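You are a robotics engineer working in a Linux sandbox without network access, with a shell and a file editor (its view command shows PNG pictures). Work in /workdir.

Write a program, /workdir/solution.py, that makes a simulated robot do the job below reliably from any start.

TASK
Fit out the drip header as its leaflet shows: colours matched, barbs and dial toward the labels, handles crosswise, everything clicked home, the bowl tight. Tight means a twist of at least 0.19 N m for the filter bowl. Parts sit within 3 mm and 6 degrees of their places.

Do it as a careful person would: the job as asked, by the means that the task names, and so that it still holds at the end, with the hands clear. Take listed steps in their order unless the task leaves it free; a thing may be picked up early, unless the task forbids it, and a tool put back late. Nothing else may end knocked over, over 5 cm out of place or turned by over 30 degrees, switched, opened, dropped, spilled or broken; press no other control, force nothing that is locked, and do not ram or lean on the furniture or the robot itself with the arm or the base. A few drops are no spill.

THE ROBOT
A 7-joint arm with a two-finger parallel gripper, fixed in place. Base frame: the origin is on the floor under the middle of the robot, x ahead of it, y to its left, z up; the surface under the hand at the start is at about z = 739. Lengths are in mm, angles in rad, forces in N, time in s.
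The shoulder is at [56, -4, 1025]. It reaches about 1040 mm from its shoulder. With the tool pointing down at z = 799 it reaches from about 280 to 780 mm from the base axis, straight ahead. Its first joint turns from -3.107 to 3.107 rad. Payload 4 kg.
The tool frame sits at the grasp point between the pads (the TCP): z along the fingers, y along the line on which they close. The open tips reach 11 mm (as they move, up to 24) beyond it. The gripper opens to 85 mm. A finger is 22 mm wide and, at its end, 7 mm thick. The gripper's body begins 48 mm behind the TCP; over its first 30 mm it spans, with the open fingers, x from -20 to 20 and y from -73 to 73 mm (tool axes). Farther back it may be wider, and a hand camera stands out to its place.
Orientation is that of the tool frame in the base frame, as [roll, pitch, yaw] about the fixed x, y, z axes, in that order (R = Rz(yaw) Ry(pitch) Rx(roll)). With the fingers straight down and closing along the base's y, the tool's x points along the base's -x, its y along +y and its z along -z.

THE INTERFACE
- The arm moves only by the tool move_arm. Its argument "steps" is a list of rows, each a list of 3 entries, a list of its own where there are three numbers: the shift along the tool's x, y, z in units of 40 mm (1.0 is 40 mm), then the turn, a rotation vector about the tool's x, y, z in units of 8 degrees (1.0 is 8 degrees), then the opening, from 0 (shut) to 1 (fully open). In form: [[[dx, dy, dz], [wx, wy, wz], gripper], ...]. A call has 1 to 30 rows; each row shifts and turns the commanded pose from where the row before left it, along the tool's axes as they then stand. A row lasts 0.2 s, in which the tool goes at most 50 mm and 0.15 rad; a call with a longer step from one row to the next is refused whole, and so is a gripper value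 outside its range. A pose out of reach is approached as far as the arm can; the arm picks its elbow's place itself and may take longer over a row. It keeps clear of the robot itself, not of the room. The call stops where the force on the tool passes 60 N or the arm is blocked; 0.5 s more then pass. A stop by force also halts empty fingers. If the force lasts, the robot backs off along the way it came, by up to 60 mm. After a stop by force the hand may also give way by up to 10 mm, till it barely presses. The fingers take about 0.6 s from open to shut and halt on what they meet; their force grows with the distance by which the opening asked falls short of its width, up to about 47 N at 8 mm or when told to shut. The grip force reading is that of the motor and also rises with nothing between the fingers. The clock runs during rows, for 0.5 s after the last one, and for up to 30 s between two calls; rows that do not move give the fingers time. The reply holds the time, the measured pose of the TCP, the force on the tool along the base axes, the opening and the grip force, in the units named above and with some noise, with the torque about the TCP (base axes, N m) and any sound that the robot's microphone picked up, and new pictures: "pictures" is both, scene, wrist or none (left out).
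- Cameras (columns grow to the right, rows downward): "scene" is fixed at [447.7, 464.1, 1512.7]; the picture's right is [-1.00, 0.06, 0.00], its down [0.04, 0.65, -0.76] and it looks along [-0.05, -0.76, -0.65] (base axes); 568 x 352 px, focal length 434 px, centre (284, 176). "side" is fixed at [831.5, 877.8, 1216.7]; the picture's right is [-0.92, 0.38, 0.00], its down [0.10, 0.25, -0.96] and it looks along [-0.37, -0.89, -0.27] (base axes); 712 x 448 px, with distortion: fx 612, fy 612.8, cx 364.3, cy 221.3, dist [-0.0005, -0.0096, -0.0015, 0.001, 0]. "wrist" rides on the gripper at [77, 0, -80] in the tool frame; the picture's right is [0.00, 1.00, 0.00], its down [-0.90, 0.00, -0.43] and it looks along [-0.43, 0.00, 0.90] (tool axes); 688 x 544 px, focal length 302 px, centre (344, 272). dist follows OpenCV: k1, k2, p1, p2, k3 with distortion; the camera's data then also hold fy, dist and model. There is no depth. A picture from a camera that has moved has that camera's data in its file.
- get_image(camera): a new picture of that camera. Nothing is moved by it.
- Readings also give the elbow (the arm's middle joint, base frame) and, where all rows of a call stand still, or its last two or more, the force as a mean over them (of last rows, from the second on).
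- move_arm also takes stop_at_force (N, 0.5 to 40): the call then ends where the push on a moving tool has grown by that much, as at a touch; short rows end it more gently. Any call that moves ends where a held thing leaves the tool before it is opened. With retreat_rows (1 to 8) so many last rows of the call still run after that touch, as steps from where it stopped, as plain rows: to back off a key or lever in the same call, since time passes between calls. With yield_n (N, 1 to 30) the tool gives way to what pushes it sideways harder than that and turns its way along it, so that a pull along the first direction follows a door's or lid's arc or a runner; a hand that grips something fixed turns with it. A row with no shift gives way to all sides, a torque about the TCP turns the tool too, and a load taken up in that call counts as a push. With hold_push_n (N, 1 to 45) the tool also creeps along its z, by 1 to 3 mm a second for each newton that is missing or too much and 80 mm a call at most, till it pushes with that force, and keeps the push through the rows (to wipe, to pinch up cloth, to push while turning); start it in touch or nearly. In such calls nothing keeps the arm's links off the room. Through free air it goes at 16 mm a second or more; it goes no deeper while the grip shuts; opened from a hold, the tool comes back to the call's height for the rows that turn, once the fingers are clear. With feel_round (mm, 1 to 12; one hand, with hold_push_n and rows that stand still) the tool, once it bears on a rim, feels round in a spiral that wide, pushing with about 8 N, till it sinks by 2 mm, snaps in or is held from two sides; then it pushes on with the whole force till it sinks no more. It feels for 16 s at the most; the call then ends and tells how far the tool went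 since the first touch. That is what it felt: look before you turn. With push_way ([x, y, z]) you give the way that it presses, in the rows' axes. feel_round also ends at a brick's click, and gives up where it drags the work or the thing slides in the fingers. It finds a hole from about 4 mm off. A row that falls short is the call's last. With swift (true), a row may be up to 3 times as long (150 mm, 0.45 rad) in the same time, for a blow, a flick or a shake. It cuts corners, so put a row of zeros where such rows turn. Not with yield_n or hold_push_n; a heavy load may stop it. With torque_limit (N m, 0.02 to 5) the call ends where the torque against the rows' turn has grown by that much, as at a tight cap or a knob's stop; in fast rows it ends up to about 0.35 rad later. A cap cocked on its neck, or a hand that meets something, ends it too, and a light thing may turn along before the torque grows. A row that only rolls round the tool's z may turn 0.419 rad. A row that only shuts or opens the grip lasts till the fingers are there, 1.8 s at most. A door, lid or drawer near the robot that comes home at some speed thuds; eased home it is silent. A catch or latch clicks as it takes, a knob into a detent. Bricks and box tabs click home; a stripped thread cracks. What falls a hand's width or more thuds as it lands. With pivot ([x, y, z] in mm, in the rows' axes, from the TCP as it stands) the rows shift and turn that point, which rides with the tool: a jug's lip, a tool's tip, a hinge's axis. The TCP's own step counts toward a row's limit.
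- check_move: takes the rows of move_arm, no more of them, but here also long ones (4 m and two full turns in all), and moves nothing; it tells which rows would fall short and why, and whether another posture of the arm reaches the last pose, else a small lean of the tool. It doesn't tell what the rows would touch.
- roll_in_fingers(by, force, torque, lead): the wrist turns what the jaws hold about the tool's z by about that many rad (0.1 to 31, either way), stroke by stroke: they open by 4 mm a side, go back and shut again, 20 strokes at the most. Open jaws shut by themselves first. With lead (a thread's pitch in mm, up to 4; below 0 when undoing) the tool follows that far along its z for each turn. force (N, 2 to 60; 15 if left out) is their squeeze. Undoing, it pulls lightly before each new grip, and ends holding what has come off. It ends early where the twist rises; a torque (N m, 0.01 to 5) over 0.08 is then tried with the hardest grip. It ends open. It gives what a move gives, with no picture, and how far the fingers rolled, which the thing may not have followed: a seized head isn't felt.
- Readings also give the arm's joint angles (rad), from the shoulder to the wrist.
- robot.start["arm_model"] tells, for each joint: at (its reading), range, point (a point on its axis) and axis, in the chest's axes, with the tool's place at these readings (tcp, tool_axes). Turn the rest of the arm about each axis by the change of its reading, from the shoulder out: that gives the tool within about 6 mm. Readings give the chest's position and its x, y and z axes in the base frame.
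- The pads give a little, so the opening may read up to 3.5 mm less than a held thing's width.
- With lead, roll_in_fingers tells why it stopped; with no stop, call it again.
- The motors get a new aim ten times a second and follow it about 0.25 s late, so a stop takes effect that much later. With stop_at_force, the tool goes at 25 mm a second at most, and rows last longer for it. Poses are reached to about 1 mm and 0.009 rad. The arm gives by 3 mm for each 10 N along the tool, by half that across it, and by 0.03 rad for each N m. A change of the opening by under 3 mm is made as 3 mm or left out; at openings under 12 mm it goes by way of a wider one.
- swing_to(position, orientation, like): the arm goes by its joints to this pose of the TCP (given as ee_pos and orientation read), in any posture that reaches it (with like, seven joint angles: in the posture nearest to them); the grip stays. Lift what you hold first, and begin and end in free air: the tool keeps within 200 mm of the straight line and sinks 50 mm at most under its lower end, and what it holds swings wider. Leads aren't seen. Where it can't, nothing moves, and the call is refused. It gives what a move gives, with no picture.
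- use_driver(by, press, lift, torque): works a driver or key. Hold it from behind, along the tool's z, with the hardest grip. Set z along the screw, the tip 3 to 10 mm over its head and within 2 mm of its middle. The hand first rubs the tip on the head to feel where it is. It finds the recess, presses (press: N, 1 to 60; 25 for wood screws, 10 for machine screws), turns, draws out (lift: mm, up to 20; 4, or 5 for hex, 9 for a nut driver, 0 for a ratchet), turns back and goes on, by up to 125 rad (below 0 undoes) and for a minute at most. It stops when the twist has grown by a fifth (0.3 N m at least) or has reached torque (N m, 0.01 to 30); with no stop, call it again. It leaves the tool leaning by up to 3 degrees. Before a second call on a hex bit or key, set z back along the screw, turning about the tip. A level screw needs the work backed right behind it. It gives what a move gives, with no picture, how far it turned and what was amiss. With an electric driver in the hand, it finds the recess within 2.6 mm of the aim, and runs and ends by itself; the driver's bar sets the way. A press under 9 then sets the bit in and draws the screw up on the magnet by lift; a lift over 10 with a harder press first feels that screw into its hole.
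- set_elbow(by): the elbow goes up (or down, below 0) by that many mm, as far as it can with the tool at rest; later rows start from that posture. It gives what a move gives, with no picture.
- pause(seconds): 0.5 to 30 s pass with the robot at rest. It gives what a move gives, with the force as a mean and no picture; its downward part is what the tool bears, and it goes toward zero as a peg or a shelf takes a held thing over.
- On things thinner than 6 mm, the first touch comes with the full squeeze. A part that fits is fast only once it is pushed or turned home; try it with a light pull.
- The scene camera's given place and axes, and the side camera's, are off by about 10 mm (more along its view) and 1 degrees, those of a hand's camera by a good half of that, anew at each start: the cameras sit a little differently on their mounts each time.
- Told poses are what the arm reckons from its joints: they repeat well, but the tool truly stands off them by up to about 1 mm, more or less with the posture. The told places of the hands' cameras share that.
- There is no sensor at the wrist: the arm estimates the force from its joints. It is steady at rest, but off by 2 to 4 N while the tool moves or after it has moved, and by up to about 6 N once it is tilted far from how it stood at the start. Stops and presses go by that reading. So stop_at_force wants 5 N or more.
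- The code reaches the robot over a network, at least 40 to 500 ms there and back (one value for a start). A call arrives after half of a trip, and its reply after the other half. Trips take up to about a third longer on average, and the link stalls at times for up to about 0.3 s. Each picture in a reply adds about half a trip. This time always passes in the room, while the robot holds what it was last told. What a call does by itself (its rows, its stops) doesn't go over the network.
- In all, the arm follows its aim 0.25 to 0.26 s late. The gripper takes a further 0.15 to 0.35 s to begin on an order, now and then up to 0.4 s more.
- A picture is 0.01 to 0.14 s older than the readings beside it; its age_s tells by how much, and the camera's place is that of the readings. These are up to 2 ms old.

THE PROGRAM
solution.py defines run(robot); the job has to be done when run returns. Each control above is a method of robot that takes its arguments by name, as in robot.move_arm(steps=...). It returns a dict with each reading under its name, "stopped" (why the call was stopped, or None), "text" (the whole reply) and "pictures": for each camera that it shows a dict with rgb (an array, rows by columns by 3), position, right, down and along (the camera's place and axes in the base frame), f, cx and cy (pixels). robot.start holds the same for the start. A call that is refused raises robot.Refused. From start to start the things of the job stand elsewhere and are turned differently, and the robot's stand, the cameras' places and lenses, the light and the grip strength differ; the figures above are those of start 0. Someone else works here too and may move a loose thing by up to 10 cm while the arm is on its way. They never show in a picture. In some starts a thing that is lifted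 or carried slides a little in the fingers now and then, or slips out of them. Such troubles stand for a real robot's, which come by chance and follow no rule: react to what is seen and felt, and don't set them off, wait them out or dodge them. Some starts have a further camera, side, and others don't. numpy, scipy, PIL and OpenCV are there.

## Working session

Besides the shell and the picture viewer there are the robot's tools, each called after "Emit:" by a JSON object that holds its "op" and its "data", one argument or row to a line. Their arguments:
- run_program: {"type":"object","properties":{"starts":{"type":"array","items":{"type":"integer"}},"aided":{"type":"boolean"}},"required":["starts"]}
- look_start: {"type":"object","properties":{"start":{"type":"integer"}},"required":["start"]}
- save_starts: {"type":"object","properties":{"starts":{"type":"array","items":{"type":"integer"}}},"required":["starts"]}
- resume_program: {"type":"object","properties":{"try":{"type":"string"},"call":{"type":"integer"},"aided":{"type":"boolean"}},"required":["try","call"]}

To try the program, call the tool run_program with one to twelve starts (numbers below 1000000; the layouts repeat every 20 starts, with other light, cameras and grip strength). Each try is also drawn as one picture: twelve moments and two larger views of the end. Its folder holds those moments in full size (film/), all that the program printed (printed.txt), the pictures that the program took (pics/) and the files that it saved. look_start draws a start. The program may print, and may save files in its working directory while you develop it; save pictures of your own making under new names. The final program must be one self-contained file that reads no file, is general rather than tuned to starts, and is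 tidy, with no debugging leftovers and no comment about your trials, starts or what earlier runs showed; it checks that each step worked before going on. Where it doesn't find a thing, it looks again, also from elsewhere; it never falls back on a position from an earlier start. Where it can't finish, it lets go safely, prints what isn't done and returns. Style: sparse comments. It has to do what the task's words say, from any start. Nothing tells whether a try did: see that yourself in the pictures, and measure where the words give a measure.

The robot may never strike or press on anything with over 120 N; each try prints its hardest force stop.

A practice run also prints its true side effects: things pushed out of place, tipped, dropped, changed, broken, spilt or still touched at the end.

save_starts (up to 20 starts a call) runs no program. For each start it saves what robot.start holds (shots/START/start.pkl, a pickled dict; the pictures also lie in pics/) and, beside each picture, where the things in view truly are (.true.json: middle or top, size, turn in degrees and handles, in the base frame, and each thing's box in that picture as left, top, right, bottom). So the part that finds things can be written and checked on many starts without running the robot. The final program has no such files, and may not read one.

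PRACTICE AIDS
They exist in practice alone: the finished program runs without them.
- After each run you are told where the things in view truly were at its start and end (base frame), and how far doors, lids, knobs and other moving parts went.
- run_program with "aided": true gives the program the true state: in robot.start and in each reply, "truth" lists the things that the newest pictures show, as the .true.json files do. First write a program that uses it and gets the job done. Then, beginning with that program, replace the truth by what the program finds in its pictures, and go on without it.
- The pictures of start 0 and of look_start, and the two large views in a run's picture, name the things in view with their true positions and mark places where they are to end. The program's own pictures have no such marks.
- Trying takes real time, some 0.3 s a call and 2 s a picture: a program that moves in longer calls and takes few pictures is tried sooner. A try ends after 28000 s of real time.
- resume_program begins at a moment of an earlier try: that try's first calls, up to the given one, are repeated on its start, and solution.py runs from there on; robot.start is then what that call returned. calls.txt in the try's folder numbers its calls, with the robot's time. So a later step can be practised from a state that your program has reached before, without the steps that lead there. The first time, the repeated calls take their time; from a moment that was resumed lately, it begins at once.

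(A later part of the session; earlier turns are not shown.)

```bash
cd /workdir; cat src/00_base.py src/10_arm.py src/12_move.py src/15_solid.py src/16_hand.py
```

```text
"""Fits out the drip header: cartridges, taps, handles, gauge, spine, disc pack and bowl, in the leaflet's order.

Lengths are in mm and angles in rad. A pose is a 4x4 matrix in the base frame unless it says otherwise.
"""
import collections
import functools
import itertools

import cv2
import numpy as np
from scipy.linalg import block_diag
from scipy.spatial import ConvexHull
from scipy.spatial.distance import cdist
from scipy.spatial.transform import Rotation

EX, EY, EZ = np.eye(3)
DEG = np.pi / 180
TABLE = 739.0


class Trouble(Exception):
    """A step did not work."""


def unit(v):
    v = np.asarray(v, float)
    return v / np.maximum(np.linalg.norm(v, axis=-1, keepdims=True), 1e-9)


def rot(vector):
    return cv2.Rodrigues(np.asarray(vector, float))[0]


def rotvec(R):
    return cv2.Rodrigues(np.ascontiguousarray(R))[0][:, 0]


def pose(R=None, t=(0, 0, 0)):
    T = np.eye(4)
    T[:3, 3] = t
    if R is not None:
        T[:3, :3] = R
    return T


def inv(T):
    return pose(T[:3, :3].T, -T[:3, :3].T @ T[:3, 3])


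def apply(T, points):
    return np.asarray(points, float) @ T[:3, :3].T + T[:3, 3]


def shifted(T, by):
    return pose(T[:3, :3], T[:3, 3] + by)


def turn(angle, axis=EZ):
    return pose(rot(angle * np.asarray(axis, float)))


def nudge(six):
    return pose(rot(six[3:]), six[:3])


def between(A, B, share):
    return pose(rot(share * rotvec(B[:3, :3] @ A[:3, :3].T)) @ A[:3, :3], A[:3, 3] + share * (B[:3, 3] - A[:3, 3]))


def wrap(angle, period=2 * np.pi):
    return (angle + period / 2) % period - period / 2


def heading(v):
    return float(np.arctan2(v[1], v[0]))


def level(angle):
    return np.array([np.cos(angle), np.sin(angle), 0.0])


def angle_between(a, b):
    return float(np.arccos(np.clip(unit(a) @ unit(b), -1, 1)))


def frame(z, y, t=(0, 0, 0)):
    """The pose with this z axis whose y axis lies nearest to the one given."""
    z = unit(z)
    x = unit(np.cross(y, z))
    return pose(np.column_stack([x, np.cross(z, x), z]), t)


class Kinematics:
    """The arm's joints: where a posture puts the tool, and the postures that reach a tool pose."""
    UPPER, FORE, HAND = 420.8, 314.3, 309.5
    SWIVELS = np.linspace(-0.9, 0.9, 7)

    def __init__(self, start):
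        model = start['arm_model']
        chest = pose(np.array(start['chest axes']).T, start['chest position'])
        self.rest = np.array(model['at'])
        self.range = np.array(model['range'])
        self.points = apply(chest, model['point'])
        self.axes = unit(np.array(model['axis']) @ chest[:3, :3].T)
        self.tool = chest @ pose(np.array(model['tool_axes']).T, model['tcp'])
        self.shoulder = np.array([*self.points[0, :2], self.points[1, 2]])

    def chain(self, q):
        """The tool's pose and its Jacobian, in metres and rad."""
        T, points, axes = np.eye(4), [], []
        for point, axis, change in zip(self.points, self.axes, q - self.rest):
            points.append(apply(T, point))
            axes.append(T[:3, :3] @ axis)
            R = rot(axis * change)
            T = T @ pose(R, point - R @ point)
        T = T @ self.tool
        return T, np.hstack([np.cross(axes, T[:3, 3] - points) / 1000, axes]).T

    def forward(self, q):
        return self.chain(q)[0]

    def track(self, q, goal):
        """The posture that a straight move from this one ends in, or None where it can't be made."""
        for _ in range(40):
            T, J = self.chain(q)
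            error = np.concatenate([(goal[:3, 3] - T[:3, 3]) / 1000, rotvec(goal[:3, :3] @ T[:3, :3].T)])
            if np.abs(error).max() < 3e-4:
                return q if q[3] > 0.14 else None
            step = J.T @ np.linalg.solve(J @ J.T + 1e-6 * np.eye(6), error)
            q = q + step * min(1, 0.15 / np.abs(step).max())
            if (q < self.range[:, 0]).any() or (q > self.range[:, 1]).any():
                return None
        return None

    def postures(self, poses):
        """For each pose, rough joint angles at each swivel of the elbow and either way of the wrist, and their strain."""
        line = poses[:, None, :3, 3] - self.HAND * poses[:, None, :3, 2] - self.shoulder
        reach = np.linalg.norm(line, axis=-1, keepdims=True)
        along, span = line / reach, reach.clip(120, self.UPPER + self.FORE - 0.1)
        up = unit(EZ - along * along[..., 2:])
        a = (self.UPPER ** 2 - self.FORE ** 2 + span ** 2) / (2 * span)
        out = np.cos(self.SWIVELS)[:, None] * up + np.sin(self.SWIVELS)[:, None] * np.cross(along, up)
        upper = (a * along + np.sqrt(self.UPPER ** 2 - a ** 2) * out) / self.UPPER
        ahead = np.where((upper * along)[..., :2].sum(-1) < 0, -1, 1)
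        q1, q2 = np.arctan2(ahead * upper[..., 1], ahead * upper[..., 0]), ahead * np.arccos(upper[..., 2].clip(-1, 1))
        R = self._zy(q1, q2)
        fore = np.einsum('...ji,...j->...i', R, unit(line - self.UPPER * upper))
        q3, q4 = -np.arctan2(fore[..., 1], fore[..., 0]), np.arccos(fore[..., 2].clip(-1, 1))
        M = (R @ self._zy(-q3, q4)).swapaxes(-1, -2) @ (poses[:, None, :3, :3] * [-1, -1, 1])
        q5, q7 = -np.arctan2(M[..., 1, 2], M[..., 0, 2]), -np.arctan2(M[..., 2, 1], -M[..., 2, 0])
        q6 = np.arccos(M[..., 2, 2].clip(-1, 1))
        q = np.concatenate([np.stack([q1, q2, q3, q4, q5, q6, q7], -1),
                            np.stack([q1, q2, q3, q4, wrap(q5 + np.pi), -q6, wrap(q7 + np.pi)], -1)], 1)
        margin = np.minimum(q - self.range[:, 0], self.range[:, 1] - q).min(-1)
        reach, singular = reach[..., 0], np.exp(-(q[..., 5] / 0.3) ** 2) * np.sin(q[..., 4]) ** 2
        strain = (0.5 * np.tile(self.SWIVELS, 2) ** 2 + 0.05 * (q[..., 4] ** 2 + q[..., 2] ** 2) + 0.02 * q[..., 6] ** 2
                  + 12 * np.maximum(0.35 - margin, 0) ** 2 + np.maximum(reach - 710, 0) / 15 + 2 * singular)
        return q, np.where((margin > 0.04) & (reach < self.UPPER + self.FORE - 2), strain, np.inf)

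    def easiest(self, *poses):
        """The least strained posture for the first pose from which straight moves reach the others, or None."""
        q, strain = self.postures(np.array(poses))
        worst = strain.max(0)
        for k in np.argsort(worst)[:np.isfinite(worst).sum()]:
            joints = self.track(q[0, k], poses[0])
            if joints is not None and all(self.track(joints, T) is not None for T in poses[1:]):
                return joints
        return None

    @staticmethod
    def _zy(a, b):
        ca, sa, cb, sb = np.cos(a), np.sin(a), np.cos(b), np.sin(b)
        return np.stack([ca * cb, -sa, ca * sb, sa * cb, ca, sa * sb, -sb, 0 * a, cb], -1).reshape(*a.shape, 3, 3)


class Arm:
    """Sends moves to the robot and keeps its newest readings."""

    def __init__(self, robot):
        self.robot, self.model = robot, Kinematics(robot.start)
        self.opening = 1.0
        self.note(robot.start)

    def note(self, reply):
        self.tool = pose(Rotation.from_euler('xyz', reply['orientation']).as_matrix(), reply['ee_pos'])
        self.joints, self.gap = np.array(reply['joint angles']), reply['finger_gap']
        self.force, self.torque = np.array(reply['wrist_force']), np.array(reply['ft_torque'])
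        self.stopped, self.text = reply.get('stopped'), reply.get('text', '')

    def call(self, name, **arguments):
        try:
            self.note(getattr(self.robot, name)(**arguments))
        except self.robot.Refused as refusal:
            raise Trouble(f'the robot refused a move: {refusal}') from refusal

    def follow(self, poses, **options):
        """Goes through these poses, one row each; False if the move was cut short."""
        steps = [inv(a) @ b for a, b in zip([self.tool, *poses], poses)]
        if max(np.linalg.norm(rotvec(T[:3, :3])) for T in steps) > 0.145:
            return self.follow([T for a, b in zip([self.tool, *poses], poses) for T in (between(a, b, 0.5), b)], **options)
        rows = [[(T[:3, 3] / 40).tolist(), (rotvec(T[:3, :3]) / (8 * DEG)).tolist(), self.opening] for T in steps]
        for first in range(0, len(rows), 30):
            self.call('move_arm', steps=rows[first:first + 30], pictures='none', **options)
            if self.stopped:
                return False
        return True

    def line(self, goal, stride=25.0, **options):
        step = inv(self.tool) @ goal
        count = int(max(np.linalg.norm(step[:3, 3]) / stride, np.linalg.norm(rotvec(step[:3, :3])) / 0.1)) + 1
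        return self.follow([between(self.tool, goal, (k + 1) / count) for k in range(count)], **options)

    def rise(self, height, stride=25.0):
        return self.line(shifted(self.tool, height * EZ), stride)

    def settle(self, goal, within=0.5):
        """Takes up what the joints' friction left of a move."""
        for _ in range(3):
            error = inv(self.tool) @ goal
            if np.linalg.norm(error[:3, 3]) < within and np.linalg.norm(rotvec(error[:3, :3])) < 0.012:
                break
            self.line(goal)

    def rest(self, rows=1, **options):
        return self.follow([self.tool] * rows, **options)

    def set_gap(self, gap):
        self.opening = float(np.clip(gap / 85, 0, 1))
        self.rest()

    def swing(self, joints):
        T = self.model.forward(joints)
        self.call('swing_to', position=T[:3, 3].tolist(), like=joints.tolist(),
                  orientation=Rotation.from_matrix(T[:3, :3]).as_euler('xyz').tolist())
        return not self.stopped


class Solid:
    """A convex piece of one colour, kept as its corners and its face planes."""

    def __init__(self, corners, colour, planes=None):
        self.corners, self.colour = np.asarray(corners, float), colour
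        self.planes = np.unique(ConvexHull(self.corners).equations.round(5), axis=0) if planes is None else planes
        self.middle = (self.corners.max(0) + self.corners.min(0)) / 2
        self.radius = np.linalg.norm(self.corners - self.middle, axis=1).max()

    def at(self, T):
        return Solid(apply(T, self.corners), self.colour, self.planes @ inv(T))

    def distance(self, points):
        """Never more than the true distance; below zero inside."""
        return (points @ self.planes[:, :3].T + self.planes[:, 3]).max(-1)

    def crossing(self, origin, points):
        """Where rays from the origin enter, in units of the way to each point; infinite for a miss."""
        slope = (points - origin) @ self.planes[:, :3].T
        height = self.planes[:, :3] @ origin + self.planes[:, 3]
        t = -height / np.where(np.abs(slope) < 1e-9, 1e-9, slope)
        enter, leave = np.where(slope < 0, t, 0).max(1), np.where(slope >= 0, t, np.inf).min(1)
        return np.where(enter < leave, enter, np.inf)


def box(x, y, z, colour):
    return Solid(list(itertools.product(x, y, z)), colour)


def lathe(profile, colour, sides=24, phase=0.0):
    """The solid swept by (radius, height) pairs round the z axis."""
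    angles = phase + np.arange(sides) * 2 * np.pi / sides
    return Solid([(r * np.cos(a), r * np.sin(a), z) for r, z in profile for a in angles], colour)


def rod(radius, low, high, colour, sides=24, phase=0.0):
    return lathe([(radius, low), (radius, high)], colour, sides, phase)


def placed(solids, T):
    return [solid.at(T) for solid in solids]


def middle_of(solids):
    return max(solids, key=lambda solid: solid.radius).middle


BODY = np.array([(0, y, -66, 20) for y in (-22, 0, 22)] + [(0, y, -88, 30) for y in (-16, 16)]
                + [(0, 0, z, 41) for z in (-112, -140, -170)] + [(0, 0, z, 50) for z in (-205, -245, -285, -310)]
                + [(80, y, -95, 23) for y in (-10, 10)] + [(55, 0, -110, 20), (-42, 0, -92, 19), (-42, 0, -108, 19)]
                + [(x, y, -148, 20) for x in (45, 63) for y in (-30, 0, 30)], float)


def fingertip(gap):
    """How far the tips reach beyond the TCP."""
    return np.sqrt(56.7 ** 2 - (gap / 2 - 5.5) ** 2) - 32


def finger_shapes(gap):
    """The side view (y, z) of a finger and of its links, each with its half width."""
    y, z = gap / 2, fingertip(gap)
    pad = [(y, z), (y + 7, z), (y + 13, z - 6), (y + 13, z - 38), (y, z - 38)]
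    links = [(y + 1, z - 43), (y + 13, z - 38), (y + 31, z - 44), (63 + gap / 10, -56 - gap / 4), (7, -77)]
    return (np.array(pad), 11), (np.array(links), 19)


@functools.cache
def finger_solids(gap):
    return [Solid([(x, side * y, z) for x in (-half, half) for y, z in shape], 'black')
            for shape, half in finger_shapes(gap) for side in (-1, 1)]


@functools.cache
def hand_balls(gap):
    """Balls (x, y, z, radius) that cover the hand; the fingers are covered by bare points."""
    points = []
    for shape, half in finger_shapes(gap):
        for a, b in zip(shape, np.roll(shape, -1, 0)):
            edge = np.linspace(a, b, int(np.linalg.norm(b - a) / (0.65 * half)) + 1, endpoint=False)
            points += [(x, side * y, z, 0) for y, z in edge for x in np.linspace(-half, half, 4) for side in (-1, 1)]
    return np.vstack([points, BODY])


def balls_round(solids):
    return np.array([(*corner, 0) for solid in solids for corner in solid.corners[::1 + len(solid.corners) // 32]]
                    + [(*solid.middle, -solid.distance(solid.middle)) for solid in solids])


def clearance(T, balls, solids, enough=30.0):
    """The least distance from balls that ride on this pose to any of the solids."""
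    centres, least = apply(T, balls[:, :3]), enough
    if not solids:
        return least
    middles, radii = np.array([s.middle for s in solids]), np.array([s.radius for s in solids])
    near = cdist(middles, centres) - balls[:, 3] - radii[:, None]
    for k in np.flatnonzero(near.min(1) < enough):
        close = near[k] < least
        if close.any():
            least = min(least, (solids[k].distance(centres[close]) - balls[close, 3]).min())
    return least
```

```bash
cd /workdir; cat src/20_view.py src/25_fit.py src/30_header.py
```

```text
MOUNT = pose(np.array([[0, -0.9021, -0.4314], [1, 0, 0], [0, -0.4314, 0.9021]]), (77.0, 0.0, -79.7))
COLOURS = ('red', 'green', 'yellow', 'blue')
# Weights on white-balanced RGB that are high on a material and low on what lies round it.
CONTRAST = {'red': (1, -0.5, -0.5), 'green': (-1, 1.5, -0.5), 'yellow': (0.3, 0.7, -1), 'blue': (-0.5, -0.5, 1),
            'orange': (1.2, -0.4, -0.8), 'wood': (2, -0.5, -1.5), 'black': (-0.45, -0.33, -0.2),
            'white': (0.2, 0.33, 0.45), 'grey': (-2.6, -0.3, 2.6)}


def fill(canvas, pixels, value):
    hull = cv2.convexHull(np.rint(pixels.clip(-5000, 5000) * 8).astype(np.int32))
    cv2.fillConvexPoly(canvas, hull, value, shift=3)


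class View:
    """One picture of the hand camera, white-balanced on the table top."""

    def __init__(self, picture, gap, eye, white=None):
        told = pose(np.column_stack([picture['right'], picture['down'], picture['along']]), picture['position'])
        self.tool = told @ inv(MOUNT)
        self.gap, self.f, self.centre = gap, picture['f'], np.array([picture['cx'], picture['cy']]) - 0.5
        self.raw = picture['rgb']
        self.size = np.array(self.raw.shape[1::-1])
        self.set_eye(eye)
        self.white, field = self.table_colour(white)
        self.image = cv2.GaussianBlur(self.raw.astype(np.float32) / field, (0, 0), 0.6)
        self.maps, self.masks = {}, {}

    def set_eye(self, eye):
        self.eye = eye
        self.camera = self.tool @ eye
        self.origin = self.camera[:3, 3]
        self.fingers = placed(finger_solids(round(self.gap)), self.tool)
        self.hand = self.paint(self.fingers, 3)

    def table_colour(self, white):
        """The table's mean colour, and a smooth picture of it as if it filled the view."""
        logs = np.log(cv2.resize(self.raw, None, fx=1 / 8, fy=1 / 8, interpolation=cv2.INTER_AREA) + 0.5)
        v, u = np.meshgrid(*(np.linspace(-1, 1, n) for n in logs.shape[:2]), indexing='ij')
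        terms = np.stack([1 + 0 * u, u, v, u * u, u * v, v * v], -1)
        free = ~self.hand[4::8, 4::8]
        base = np.median(logs[free & (v < 0.3)], 0) if white is None else np.log(white)
        weights = np.zeros((6, 3))
        for tint, light in ((0.06, 0.6), (0.045, 0.5), (0.03, 0.4), (0.025, 0.3)):
            off = logs - base - terms @ weights
            plain = free & (np.abs(off - off.mean(-1, keepdims=True)).max(-1) < tint) & (np.abs(off.mean(-1)) < light)
            A = terms[plain]
            weights = np.linalg.solve(A.T @ A + np.diag([3, 15, 15, 40, 40, 40]), A.T @ (logs[plain] - base))
        field = np.exp(base + terms @ weights).astype(np.float32)
        return np.median(field, (0, 1)), cv2.resize(field, tuple(self.size))

    def project(self, points, camera=None):
        camera = self.camera if camera is None else camera
        local = (np.asarray(points, float) - camera[:3, 3]) @ camera[:3, :3]
        return local[..., :2] / np.maximum(local[..., 2:], 5.0) * self.f + self.centre

    def on_level(self, pixels, z):
        flat = (np.asarray(pixels, float) - self.centre) / self.f
        rays = flat @ self.camera[:3, :2].T + self.camera[:3, 2]
        return self.origin + rays * ((z - self.origin[2]) / np.minimum(rays[..., 2:], -0.02))

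    def inside(self, pixels, border=3):
        return ((pixels >= border) & (pixels < self.size - 1 - border)).all(-1)

    def read(self, image, pixels):
        at = np.clip(np.rint(pixels), 0, self.size - 1).astype(int)
        return image[at[..., 1], at[..., 0]]

    def paint(self, solids, grow=0):
        """The pixels that these solids cover."""
        canvas = np.zeros(self.raw.shape[:2], np.uint8)
        for solid in solids:
            ahead = (solid.corners - self.origin) @ self.camera[:3, 2] > 5
            if ahead.sum() > 2:
                fill(canvas, self.project(solid.corners[ahead]), 1)
        return cv2.dilate(canvas, np.ones((2 * grow + 1,) * 2)) > 0

    def contrast(self, colour):
        if colour not in self.maps:
            self.maps[colour] = self.image @ np.array(CONTRAST[colour], np.float32)
        return self.maps[colour]

    def mask(self, colour):
        if not self.masks:
            smooth = cv2.GaussianBlur(self.image, (0, 0), 0.6)
            hue, sat, value = cv2.split(cv2.cvtColor(smooth, cv2.COLOR_RGB2HSV))
            vivid = sat * value > 0.09
            cold = (hue > 185) & (hue < 260)
            self.masks = {
                'red': ((hue > 340) | (hue < 10)) & (sat > 0.42) & vivid,
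                'green': (hue > 105) & (hue < 175) & (sat > 0.25) & (sat * value > 0.06),
                'yellow': (hue > 37) & (hue < 62) & (sat > 0.46) & vivid,
                'blue': cold & (sat > 0.47) & vivid,
                'orange': (hue > 5) & (hue < 32) & (sat > 0.6) & vivid,
                'wood': (hue >= 10) & (hue <= 37) & (sat > 0.2) & (sat * value < 0.5),
                'grey': cold & (sat > 0.06) & (sat <= 0.47) & (value < 1.3),
                'black': (sat <= 0.47) & ((cold & (sat > 0.06) & (value < 0.85)) | (value < 0.27)),
                'white': (sat < 0.3) & ((cold & (sat > 0.045) & (value > 0.95)) | ((value > 1.3) & (cold | (sat < 0.06))))}
        return self.masks[colour]

    def blobs(self, mask, least):
        """The pixels of each connected patch of at least this many."""
        count, labels, stats, _ = cv2.connectedComponentsWithStats(mask.astype(np.uint8), connectivity=8)
        found = []
        for k in np.flatnonzero(stats[1:count, 4] >= least) + 1:
            x, y, w, h = stats[k, :4]
            found.append(np.argwhere(labels[y:y + h, x:x + w] == k)[:, ::-1] + [x, y])
        return found

    def edges(self, pixels, normals, colour, reach):
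        """Where the colour ends along each outward normal, and how sharply."""
        steps = np.arange(-reach - 2, reach + 2.1, 0.5)
        along = normals[:, ::-1] * [1, -1]
        spots = (pixels[:, None] + normals[:, None] * steps[:, None]).astype(np.float32)
        profile = sum(cv2.remap(self.contrast(colour), spots + (k * along[:, None]).astype(np.float32), None,
                                cv2.INTER_LINEAR, borderMode=cv2.BORDER_REPLICATE) for k in (-1.2, 0, 1.2)) / 3
        drop = (profile[:, :-6] + profile[:, 1:-5] + profile[:, 2:-4]
                - profile[:, 4:-2] - profile[:, 5:-1] - profile[:, 6:]) / 3
        steps = steps[3:-3]
        peak = np.zeros_like(drop, bool)
        peak[:, 1:-1] = (drop[:, 1:-1] >= drop[:, :-2]) & (drop[:, 1:-1] > drop[:, 2:])
        best = np.argmax(np.where(peak, drop * np.exp(-0.7 * (steps / reach) ** 2), -1), 1).clip(1, len(steps) - 2)
        rows = np.arange(len(best))
        before, top, after = (drop[rows, best + k] for k in (-1, 0, 1))
        fine = 0.25 * (after - before) / np.maximum(2 * top - before - after, 1e-6)
        return pixels + normals * (steps[best] + fine.clip(-0.5, 0.5))[:, None], np.where(peak[rows, best], top, 0)


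def solve(residuals, x, doubt, scale):
    """A robust Gauss-Newton step for unknowns whose prior about zero has this covariance; returns the new one too."""
    probe, prior = np.minimum(np.sqrt(np.diag(doubt)), 1.0) * 1e-3, np.linalg.inv(doubt)
    r, trust = residuals(x)
    J = np.column_stack([(residuals(x + step)[0] - r) / h for step, h in zip(np.diag(probe), probe)])
    change = np.zeros_like(x)
    for _ in range(4):
        weight = trust / (1 + ((r + J @ change) / scale) ** 2) ** 2
        H = J.T @ (J * weight[:, None]) + prior
        change = -np.linalg.solve(H, J.T @ (weight * r) + prior @ x)
    return x + change, np.linalg.inv(H)


def spread(*deviations):
    return np.diag(np.square(deviations))


def outline(view, solids, others=(), spacing=3.0):
    """Points on the visible outline of some solids, with their outward normals in the picture and their colours."""
    points, normals, owners = [], [], []
    for k, solid in enumerate(solids):
        flat = view.project(solid.corners)
        ring = cv2.convexHull(flat.astype(np.float32), returnPoints=False)[:, 0]
        sides = flat[np.roll(ring, -1)] - flat[ring]
        lengths = np.maximum(np.linalg.norm(sides, axis=1), 1e-6)
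        ends = np.cumsum(lengths)
        count = int(np.clip(ends[-1] / spacing, 10, 70))
        way = (np.arange(count) + 0.5) * ends[-1] / count
        side = np.searchsorted(ends, way)
        a, b = solid.corners[ring[side]], solid.corners[np.roll(ring, -1)[side]]
        share = 1 - (ends[side] - way) / lengths[side]
        share = share / np.linalg.norm(b - view.origin, axis=1) / (
            share / np.linalg.norm(b - view.origin, axis=1) + (1 - share) / np.linalg.norm(a - view.origin, axis=1))
        points.append(a + (b - a) * share[:, None])
        normals.append(sides[side, ::-1] * [1, -1] / lengths[side, None])
        owners.append(np.full(count, k))
    points, normals, owners = np.vstack(points), np.vstack(normals), np.concatenate(owners)
    colours = np.array([solid.colour for solid in solids])[owners]
    depth = (points - view.origin) @ view.camera[:3, 2]
    beyond = points + normals @ view.camera[:3, :2].T * (2.5 * depth / view.f)[:, None]
    seen = view.inside(view.project(points), 5) & (depth > 30)
    own = np.ones(len(points), bool)
    for k, solid in enumerate(solids):
        hit = np.where(owners == k, np.inf, solid.crossing(view.origin, beyond))
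        plain = (colours == solid.colour) | np.isin(colours, ('black', 'grey'))
        own &= ~((hit < 1 - 1 / depth) | (np.isfinite(hit) & plain))
        own &= (owners == k) | (solid.crossing(view.origin, points) > 1 - 1 / depth)
    rays = unit(points - view.origin)
    for solid in others:
        to_solid = solid.middle - view.origin
        if (np.linalg.norm(np.cross(rays, to_solid), axis=1) < solid.radius + 5).any():
            hit = np.minimum(solid.crossing(view.origin, beyond), solid.crossing(view.origin, points))
            alike = (colours == solid.colour) | (np.isin(colours, ('black', 'grey')) & (solid.colour in ('black', 'grey')))
            seen &= ~((hit < 1) | (np.isfinite(hit) & alike))
    keep = own & seen
    return points[keep], normals[keep], colours[keep], keep.sum() / max(own.sum(), 1)


def find_outline(view, points, normals, colours, reach):
    pixels = view.project(points)
    found, strength = pixels.copy(), np.zeros(len(pixels))
    for colour in set(colours):
        mine = colours == colour
        found[mine], strength[mine] = view.edges(pixels[mine], normals[mine], colour, reach)
    return found, np.clip(strength / 0.12 - 0.3, 0, 1)


def refine(sights, solids, T, doubt, reaches=(5, 3, 2)):
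    """Moves solids from this pose onto their outline in each (view, other solids).

    The doubt is the covariance of a shift and a turn about their middle, in the base axes; the new one is returned.
    """
    pivot = pose(t=apply(T, middle_of(solids)))
    base, x = inv(pivot) @ T, np.zeros(7)
    prior = block_diag(doubt, 0.5 ** 2)  # the last unknown is the blur's share in the outline, in pixels
    for reach in reaches:
        now, data = pivot @ nudge(x[:6]), []
        for view, others in sights:
            points, normals, colours, _ = outline(view, placed(solids, now @ base), others)
            if len(points):
                data.append((view, apply(inv(now), points), normals, *find_outline(view, points, normals, colours, reach)))
        if not data:
            break

        def residuals(x):
            moved = pivot @ nudge(x[:6])
            gaps = [((view.project(apply(moved, local)) - found) * normals).sum(1) + x[6]
                    for view, local, normals, found, _ in data]
            return np.concatenate(gaps), np.concatenate([trust for *_, trust in data]) * min(1.0, 3 / reach)

        x, doubt = solve(residuals, x, prior, max(0.5 * reach, 1.0))
    return pivot @ nudge(x[:6]) @ base, doubt[:6, :6]


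def agreement(view, solids, others=()):
    """How well the picture shows these solids (0 to 1), and the share of their outline that is in sight."""
    points, normals, colours, share = outline(view, solids, others, 2.0)
    if len(points) < 6:
        return 0.0, 0.0
    pixels = view.project(points)
    found, trust = find_outline(view, points, normals, colours, 3)
    slack = np.clip(0.8 * view.f / np.linalg.norm(points - view.origin, axis=1), 1.3, 2.2)
    sharp = trust * np.exp(-0.5 * (np.linalg.norm(found - pixels, axis=1) / slack) ** 2)
    filled = np.zeros(len(points))
    for colour in set(colours):
        mine = colours == colour
        filled[mine] = np.max([view.read(view.mask(colour), pixels[mine] - k * normals[mine]) for k in (2, 3.5)], 0)
    return float(np.mean(sharp * (0.25 + 0.75 * filled))), share


# The header's frame lies on the table under the filter head: x along the pipe to the outlets, y away from the labels.
BOARD_TOP = 15.0
GAUGE_X = 68.0
OUTLET_X = (132.0, 196.0, 260.0, 324.0)
LABELS = [(x, -60.0, 28.0, 13.0) for x in OUTLET_X] + [(0.0, -60.0, 28.0, 10.0)]
ALONG_PIPE = pose(t=(0, 0, 35)) @ turn(np.pi / 2, EY)
HEADER = [box((-63, 362), (-76.5, 41.5), (0, BOARD_TOP), 'wood'),
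          rod(18.5, -63, -42, 'blue', 12).at(ALONG_PIPE), rod(18.5, -42, 362, 'black', 12).at(ALONG_PIPE),
          rod(26, BOARD_TOP, 59, 'black', 16), rod(22, 59, 70, 'black', 16),
          rod(11, 50, 71, 'yellow', 12).at(pose(t=(GAUGE_X, 0, 0)))]
HEADER += [rod(radius, 40, top, 'black', 12).at(pose(t=(x, 0, 0))) for x in OUTLET_X for radius, top in ((18, 59), (12, 73))]
HEADER += [box((x - 5, x + 5), (-22, 22), (BOARD_TOP, 46), 'grey') for x in (42, 164, 292)]


def label_points(label, inset, count=5):
    x, y, half_x, half_y = label
    grid = np.array(list(itertools.product(np.linspace(-1, 1, count), (-1, 0, 1))))
    return np.column_stack([grid * [half_x - inset, half_y - inset] + [x, y], np.full(len(grid), BOARD_TOP)])


def spot_header(view):
    """A rough pose of the header and the colours of its labels, or None."""
    patches = []
    for colour in COLOURS:
        closed = cv2.morphologyEx(view.mask(colour).astype(np.uint8), cv2.MORPH_CLOSE, np.ones((3, 3)))
        for pixels in view.blobs(closed, 60):
            flat = view.on_level(pixels, TABLE + BOARD_TOP)
            if 35 < max(cv2.minAreaRect(flat[:, :2].astype(np.float32))[1]) < 75:
                patches.append(flat.mean(0))
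    inner = np.array([label_points(label, 3) for label in LABELS])
    wood = label_points((150, -35, 180, 6), 0, 15)
    best = (0.0, None, None)
    for a, b in itertools.permutations(patches, 2):
        span = np.linalg.norm(b - a)
        for i, j in itertools.combinations(range(4), 2):
            if abs(span / (OUTLET_X[j] - OUTLET_X[i]) - 1) > 0.12:
                continue
            T = turn(heading(b - a))
            T[:3, 3] = (a + b) / 2 - apply(T, [(OUTLET_X[i] + OUTLET_X[j]) / 2, LABELS[0][1], BOARD_TOP])
            pixels = view.project(apply(T, inner))
            shares = np.array([view.read(view.mask(c), pixels[:4]).mean(1) for c in COLOURS])
            order = [COLOURS[k] for k in shares.argmax(0)]
            score = shares.max(0).sum() + view.read(view.mask('wood'), view.project(apply(T, wood))).mean()
            score += view.read(view.mask('white'), pixels[4]).mean()
            if len(set(order)) == 4 and shares.max(0).min() > 0.2 and score > best[0]:
                best = (score, T, order)
    return best[1:] if best[0] > 2.8 else None


def header_marks(colours):
    """Edges that tell where the header is: (points, tangents, colour), with the colour on the tangent's left."""
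    marks = []
    for (x, y, half_x, half_y), colour in zip(LABELS, [*colours, 'white']):
        corners = np.array([(x + i * half_x, y + j * half_y, BOARD_TOP) for i, j in ((-1, -1), (1, -1), (1, 1), (-1, 1))])
        sides = np.roll(corners, -1, 0) - corners
        shares = np.linspace(0.15, 0.85, 6)[:, None, None]
        marks.append(((corners + shares * sides).reshape(-1, 3), np.tile(unit(sides), (6, 1)), colour))
    ring = np.array([level(a) for a in np.arange(20) * np.pi / 10])
    for x, z, radius in [(x, 73, 7.3) for x in OUTLET_X] + [(0, 70, 7.8), (GAUGE_X, 71, 5.3)]:
        marks.append((ring * radius + [x, 0, z], np.cross(EZ, ring), 'black'))
    return marks


def find_marks(view, header, marks, reach):
    rows = []
    for spots, tangents, colour in marks:
        pixels = view.project(apply(header, spots))
        normals = unit(view.project(apply(header, spots + tangents)) - pixels)[:, ::-1] * [-1, 1]
        found, strength = view.edges(pixels, normals, colour, reach)
        seen = view.inside(pixels) & ~view.read(view.hand, pixels) & (colour != 'black' or reach < 5)
        rows.append((spots, found, normals, seen * (strength > 0.08) * 2.0))
    return [np.concatenate(column) for column in zip(*rows)]


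def fit_marks(views, edges, header, scale):
    """The header's pose and the camera's place on the hand that explain these edges, and the share that they do."""
    def unpack(x):
        return shifted(header, (TABLE - header[2, 3]) * EZ) @ nudge([*x[:3], 0, 0, x[3]]), MOUNT @ nudge(x[4:])

    def residuals(x):
        where, eye = unpack(x)
        gaps = [((view.project(apply(where, spots), view.tool @ eye) - found) * normals).sum(1)
                for view, (spots, found, normals, _) in zip(views, edges)]
        return np.concatenate(gaps), np.concatenate([trust for *_, trust in edges])

    x = np.zeros(10)
    for wide in (30, 5, scale):
        x, _ = solve(residuals, x, spread(20, 20, 0.2, 0.05, 6, 6, 12, 0.015, 0.015, 0.015), wide)
    gaps, trust = residuals(x)
    where, eye = unpack(x)
    for view in views:
        view.set_eye(eye)
    return where, eye, np.mean(np.abs(gaps[trust > 0]) < 1)


def calibrate(views, colours):
    """The header's pose, the camera's true place on the hand, and how well they fit; None without enough views."""
    marks, used, edges = header_marks(colours), [], []
    for view in views:
        spotted = spot_header(view)
        if spotted and spotted[1] == colours:
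            header = spotted[0]
            for reach in (8, 5, 3):
                found = find_marks(view, header, marks, reach)
                header, _, share = fit_marks([view], [found], header, reach / 3)
            if share > 0.7:
                used.append(view)
                edges.append(found)
    if len(used) < 3:
        return None
    header = fit_marks(used, edges, header, 1.0)[0]
    return fit_marks(used, [find_marks(view, header, marks, 2.5) for view in used], header, 0.7)
```

```bash
cd /workdir; cat src/35_parts.py src/40_scene.py
```

```text
SIDEWAYS = turn(np.pi / 2, EX)
# A grip line runs through a part between these two points; the pads close on it, along one of its ways or any way.
GripLine = collections.namedtuple('GripLine', 'start end width ways')


class Thing:
    """A thing's frame has its origin at the foot and z up its axis. It rests at one of its (tilt, spin) in degrees."""
    rests = [(0, 0)]
    turns = 0  # how many turns about its axis look alike; 0 for a round thing

    def __init__(self, colour):
        self.colour, self.body = colour, self.build(colour)
        self.middle = middle_of(self.body)
        self.corners = np.vstack([solid.corners for solid in self.body])
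        self.radius = np.linalg.norm(self.corners - self.middle, axis=1).max()
        self.put(None)

    def put(self, T, doubt=None):
        self.pose, self.doubt = T, doubt
        self.solids = [] if T is None else placed(self.body, T)

    def resting(self, rest, yaw, spot):
        """The pose in this rest with the middle over a spot and the lowest corner on it."""
        T = turn(yaw) @ turn(rest[0] * DEG, EX) @ turn(rest[1] * DEG)
        return shifted(T, spot - [*apply(T, self.middle)[:2], apply(T, self.corners)[:, 2].min()])

    def yaws(self, rest):
        if rest[0] % 180:
            return np.arange(24) * np.pi / 12
        return np.arange(24 // self.turns) * np.pi / 12 if self.turns else [0.0]

    def apart(self, A, B):
        """How far two poses of it differ, at its ends and, unless it is round, at its sides."""
        ends = np.array([(0, 0, 0), (0, 0, self.corners[:, 2].max()), (self.turns and 20, 0, 0)])
        return min(np.linalg.norm(apply(A @ turn(2 * np.pi * k / max(self.turns, 1)), ends) - apply(B, ends), axis=1).max()
                   for k in range(max(self.turns, 1)))

    def __str__(self):
        return f'{self.colour} {self.name}' if self.colour in COLOURS else self.name


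class LongRack(Thing):
    name, turns = 'long rack', 2

    @staticmethod
    def build(colour):
        return [box((-94, 94), (-22, 22), (0, 19), colour)]


class ShortRack(Thing):
    name, turns = 'short rack', 2

    @staticmethod
    def build(colour):
        return [box((-65, 65), (-22, 22), (0, 19), colour)]


class Part(Thing):
    """Fitted, a part is turned as the header's frame is, with its foot at x and the height of its seat."""

    def __init__(self, colour, x):
        super().__init__(colour)
        self.x, self.balls, self.fitted = x, balls_round(self.body), False


class Cartridge(Part):
    name, height, seat = 'cartridge', 32, 59
    rests = [(0, 0), (90, 0)]
    grips = [GripLine((0, 0, 2), (0, 0, 30), 14, None)]

    @staticmethod
    def build(colour):
        return [lathe([(5.5, 0), (7, 2), (7, 30), (5.5, 32)], colour, 16)]


class Tap(Part):
    name, height, seat, turns = 'tap', 61, 59, 1
    rests = [(0, 0)] + [(90, spin) for spin in (74, -74, 110, -110, 145, -145, 180)]
    grips = [GripLine((0, 0, 1), (0, 0, 33), 34, None)]

    @staticmethod
    def build(colour):
        return [rod(17.2, 0, 34, colour, 12, np.pi / 12), rod(16, 34, 52, 'black'),
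                box((-3.5, 3.5), (-3.5, 3.5), (52, 61), 'yellow'),
                rod(4.5, 15, 38, 'black', 12).at(pose(t=(0, 0, 43)) @ SIDEWAYS)]


class Handle(Part):
    name, height, seat, turns = 'handle', 17, 111, 2
    rests = [(0, 0), (90, 11), (90, -11)]
    grips = [GripLine((0, 0, 0), (0, 0, 17), 16, [EY]), GripLine((0, 0, 0), (0, 0, 17), 40, [EX])]

    @staticmethod
    def build(colour):
        plan = [(i * x, j * y) for x, y in ((20, 4.1), (1, 7.8)) for i in (-1, 1) for j in (-1, 1)]
        return [Solid([(x, y, z) for x, y in plan for z in (0, 17)], colour)]


class Gauge(Part):
    name, height, seat, turns = 'gauge', 70, 57.5, 1
    rests = [(90, 0), (90, 180)] + [(tilt, spin) for tilt in (68, 100, 130, 165) for spin in (90, -90)]
    grips = [GripLine((0, -11, 47.5), (0, 11, 47.5), 45, [EX]), GripLine((0, 0, 30), (0, 0, 66), 22, [EY])]

    @staticmethod
    def build(colour):
        face = pose(t=(0, 0, 47.5)) @ SIDEWAYS
        return [rod(22.5, -11, 11, colour, 32).at(face), rod(20, 11, 11.2, 'white').at(face),
                rod(8.7, 15.5, 26, 'yellow', 6), rod(5, 0, 15.5, 'yellow', 12)]


class Spine(Part):
    name, height, seat = 'spine', 92, 58
    rests = [(0, 0), (90, 0)]
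    grips = [GripLine((0, 0, 4), (0, 0, 88), 15, None)]

    @staticmethod
    def build(colour):
        return [lathe([(7.5, 0), (7.5, 88), (5, 92)], colour, 16)]


class Pack(Part):
    name, height, seat = 'disc pack', 64, 70
    rests = [(0, 0), (90, 0)]
    grips = [GripLine((0, 0, 1), (0, 0, 63), 36, None)]

    @staticmethod
    def build(colour):
        return [rod(18, 0, 64, colour)]


class Bowl(Part):
    name, height, seat = 'bowl', 107, 59
    rests = [(0, 0), (92, 0)]
    grips = [GripLine((0, 0, 30), (0, 0, 98), 50, None)]

    @staticmethod
    def build(colour):
        return [rod(28, 0, 28, colour), lathe([(25, 28), (25, 98), (22, 103.6), (8, 107)], colour)]


def job_parts(colours):
    """All parts in the leaflet's order, for outlets whose labels have these colours."""
    return ([kind(colour, x) for kind in (Cartridge, Tap, Handle) for colour, x in zip(colours, OUTLET_X)]
            + [Gauge('black', GAUGE_X), Spine('white', 0), Pack('orange', 0), Bowl('grey', 0)])


DARK = ('black', 'grey')
CROSS = cv2.getStructuringElement(cv2.MORPH_CROSS, (3, 3))
SHEET = box((-212, 212), (0, 2), (0, 302), 'white').at(turn(-29 * DEG, EX))
LEAFLET = Solid(np.vstack([SHEET.corners, [(x, 200, 0) for x in (-212, 212)]]), 'print')


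def find_leaflet(views, header):
    """The pose of the leaflet's lower edge, or None."""
    xs, ys, cell = np.arange(-500, 800, 4.0), np.arange(20, 500, 4.0), 4.0
    ground = apply(header, np.stack(np.broadcast_arrays(xs, ys[:, None], 0.0), -1))
    paper, count = np.zeros(ground.shape[:2]), np.full(ground.shape[:2], 0.3)
    for view in views:
        pixels = view.project(ground)
        seen = view.inside(pixels) & ~view.read(view.hand, pixels)
        paper += seen * (2.0 * view.read(view.mask('white'), pixels) - 1)
        count += seen
    dx, dy = np.meshgrid(np.arange(-62, 63) * cell, np.arange(-36, 37) * cell)
    best = (0.45, None)
    for yaw in np.arange(-30, 31, 1.5) * DEG:
        along, back = np.abs(dx * np.cos(yaw) + dy * np.sin(yaw)), dy * np.cos(yaw) - dx * np.sin(yaw)
        margin = (along < 212) & (back > 0) & (back < 16)
        around = (along < 236) & (np.abs(back) < 16) & ~margin
        stencil = (margin / margin.sum() - around / around.sum()) / 2
        score = cv2.filter2D(paper / count, -1, stencil, borderType=cv2.BORDER_CONSTANT)
        row, column = np.unravel_index(score.argmax(), score.shape)
        if score.max() > best[0]:
            best = (score.max(), header @ pose(rot(yaw * EZ), (xs[column], ys[row], 0)))
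    if best[1] is None:
        return None
    return refine([(view, view.fingers) for view in views], [SHEET], best[1], spread(9, 9, 0.5, 0.01, 0.01, 0.03))[0]


class Window:
    """A small, evenly scaled part of a view, for holding stencils of a thing against it."""
    CELL = 1.5

    def __init__(self, view, centre, reach, known):
        self.view, self.size = view, 2 * int(reach / self.CELL) + 1
        self.scale = max((centre - view.origin) @ view.camera[:3, 2], 60) / view.f / self.CELL
        self.corner = view.project(centre) - self.size // 2 / self.scale
        self.known = [solid for solid in known if (solid.middle - view.origin) @ view.camera[:3, 2] > 0]
        self.covered = self.paint(self.known) | (self.cut(~view.hand) < 0.5)
        self.cache = {}

    def cut(self, image):
        warp = np.column_stack([np.eye(2), -self.corner]) * self.scale
        return cv2.warpAffine(image.astype(np.float32), warp, (self.size, self.size))

    def cells(self, points):
        return (self.view.project(points) - self.corner) * self.scale

    def paint(self, solids):
        canvas = np.zeros((self.size, self.size), np.uint8)
        for solid in solids:
            fill(canvas, self.cells(solid.corners), 1)
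        return cv2.dilate(canvas, np.ones((3, 3))) > 0

    def evidence(self, colour):
        """1 where the colour shows and nothing known accounts for it, 0 where something known is, else -1."""
        if colour not in self.cache:
            alike = DARK if colour in DARK else ('wood', 'orange') if colour in ('wood', 'orange') else (colour,)
            taken = self.paint([solid for solid in self.known if solid.colour in (*alike, 'print')])
            shows = self.cut(self.view.mask(colour) & ~self.view.hand) * ~taken
            self.cache[colour] = (shows - (1 - shows) * ~self.covered).astype(np.float32)
        return self.cache[colour]

    def stencils(self, thing, T):
        """For each of the thing's colours, the weight of every cell; those round its outline count against it."""
        canvas, colours = np.zeros((self.size, self.size), np.uint8), []
        eye = apply(inv(T), self.view.origin)
        for solid in sorted(thing.body, key=lambda solid: -np.linalg.norm(solid.middle - eye)):
            colours += [] if solid.colour in colours else [solid.colour]
            fill(canvas, self.cells(apply(T, solid.corners)), 1 + colours.index(solid.colour))
        areas = {colour: cv2.erode((canvas == k + 1).astype(np.float32), CROSS) for k, colour in enumerate(colours)}
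        total = sum(area.sum() ** 0.5 for area in areas.values()) + 1
        inner = {colour: area / (area.sum() ** 0.5 * total + 1) for colour, area in areas.items()}
        ring = (cv2.dilate(canvas, np.ones((7, 7))) > 0) & (cv2.dilate(canvas, np.ones((3, 3))) == 0)
        return inner, (ring / (ring.sum() + 1) * 1.5).astype(np.float32)

    def score(self, thing, T):
        """How well the thing at this pose fills its stencil, at most 1, and the share of it that could be judged."""
        inner, ring = self.stencils(thing, T)
        total = sum((weights * self.evidence(colour)).sum() for colour, weights in inner.items())
        judged = sum((weights * np.abs(self.evidence(colour))).sum() for colour, weights in inner.items())
        return total - (ring * self.evidence(thing.colour).clip(0)).sum(), judged

    def slide(self, thing, T):
        """The best score as the thing slides over its support from this pose, and the pose that gives it."""
        inner, ring = self.stencils(thing, T)
        x, y, w, h = cv2.boundingRect((ring > 0).astype(np.uint8))
        if not w:
            return -1.0, T

        def match(image, weights):
            return cv2.matchTemplate(image, weights[y:y + h, x:x + w], cv2.TM_CCORR)

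        scores = sum(match(self.evidence(colour), weights) for colour, weights in inner.items())
        scores -= match(self.evidence(thing.colour).clip(0), ring)
        _, best, _, place = cv2.minMaxLoc(scores)
        middle = apply(T, thing.middle)
        pixel = self.view.project(middle) + (np.array(place) - [x, y]) / self.scale
        return best, shifted(T, self.view.on_level(pixel, middle[2]) - middle)


class Scene:
    """What is known of the things on the table."""
    ORDER = (LongRack, ShortRack, Pack, Tap, Bowl, Gauge, Spine, Handle, Cartridge)

    def __init__(self, header, colours):
        self.header, self.parts = header, job_parts(colours)
        self.racks = [LongRack('wood'), ShortRack('wood')]
        self.things = sorted(self.racks + self.parts, key=lambda thing: self.ORDER.index(type(thing)))
        self.fixed = placed(HEADER, header)
        self.labels = [box((x - a, x + a), (y - b, y + b), (BOARD_TOP, BOARD_TOP + 0.1), colour).at(header)
                       for (x, y, a, b), colour in zip(LABELS, [*colours, 'white'])]
        self.leaflet = box((-200, 560), (140, 500), (0, 275), 'print').at(header)
        self.bounds = [box((800, 900), (-900, 600), (-100, 900), 'print').at(header),
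                       box((-900, 900), (520, 600), (-100, 900), 'print').at(header)]

    def solids(self, *without):
        return self.fixed + [self.leaflet] + [s for thing in self.things if thing not in without for s in thing.solids]

    def on_table(self, spot):
        x, y, _ = apply(inv(self.header), spot)
        return -490 < x < 785 and -325 < y < 480

    def support(self, spot):
        """The spot on the board, rack or table under this one."""
        for solid in [self.fixed[0]] + [solid for rack in self.racks for solid in rack.solids]:
            if solid.distance(np.array([*spot[:2], TABLE + 8])) < -3:
                return np.array([*spot[:2], solid.corners[:, 2].max()])
        return np.array([*spot[:2], TABLE])

    def sights(self, thing, T, views):
        """The nearest views that have this pose in them, each with all else that it shows."""
        middle, others = apply(T, thing.middle), self.solids(thing) + self.labels
        near = sorted((view for view in views if view.inside(view.project(middle), 8)
                       and not view.read(view.hand, view.project(middle))),
                      key=lambda view: np.linalg.norm(middle - view.origin))
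        return [(view, others + view.fingers) for view in near[:4]]

    @staticmethod
    def judge(thing, T, sights):
        """How well the views bear out this pose, up to 1, and how many whole views of it they amount to."""
        total = weight = 0.0
        for view, others in sights:
            region, judged = Window(view, apply(T, thing.middle), 1.4 * thing.radius + 8, others).score(thing, T)
            edges, _ = agreement(view, placed(thing.body, T), others)
            total, weight = total + (0.65 * region + 0.35 * edges * judged), weight + judged
        return total / (weight + 0.08), weight

    def guesses(self, thing, view):
        """Rough poses of the thing on patches of its colour that nothing known accounts for."""
        known = self.solids(thing) + self.labels
        alike = (*(DARK if thing.colour in DARK else (thing.colour,)), 'print')
        fresh = view.mask(thing.colour) & ~view.hand & ~view.paint([s for s in known if s.colour in alike], 2)
        fresh = cv2.morphologyEx(fresh.astype(np.uint8), cv2.MORPH_OPEN, np.ones((3, 3)))
        for pixels in view.blobs(fresh, 20):
            flat = view.on_level(pixels, TABLE + 15)
            centre = flat.mean(0)
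            pixel = np.linalg.norm(centre - view.origin) / view.f
            if not self.on_table(centre) or pixel > 2.2 or len(pixels) * pixel ** 2 < 0.2 * thing.radius ** 1.8:
                continue
            extent = min(np.linalg.norm(flat - centre, axis=1).max(), 70)
            window = Window(view, centre, 1.3 * thing.radius + 0.7 * extent + 12, known)
            for rest in thing.rests:
                spot = view.on_level(pixels.mean(0), apply(thing.resting(rest, 0, TABLE * EZ), thing.middle)[2])
                options = [window.slide(thing, thing.resting(rest, yaw, self.support(spot))) for yaw in thing.yaws(rest)]
                best = max(range(len(options)), key=lambda k: options[k][0])
                yield options[best]
                if rest[0] % 180 and not thing.turns:
                    yield options[best - len(options) // 2]

    def search(self, thing, views):
        """Looks for a thing whose place is not known."""
        guesses = sorted((guess for view in views for guess in self.guesses(thing, view)), key=lambda guess: -guess[0])
        best = (0.5, None, None)
        tried = []
        for score, T in guesses:
            if score < max(0.25, guesses[0][0] - 0.3) or len(tried) == 7:
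                break
            if any(thing.apart(T, other) < 6 for other in tried):
                continue
            tried.append(T)
            sights = self.sights(thing, T, views)
            tip = 0.003 if T[2, 2] > 0.999 else 0.15
            T, doubt = refine(sights, thing.body, T, spread(4, 4, 0.2 + 12 * tip, tip, tip, 0.15))
            score, weight = self.judge(thing, T, sights)
            if score > best[0] and weight > 0.35:
                best = (score, T, doubt)
        thing.score = best[0]
        thing.put(*best[1:])
```

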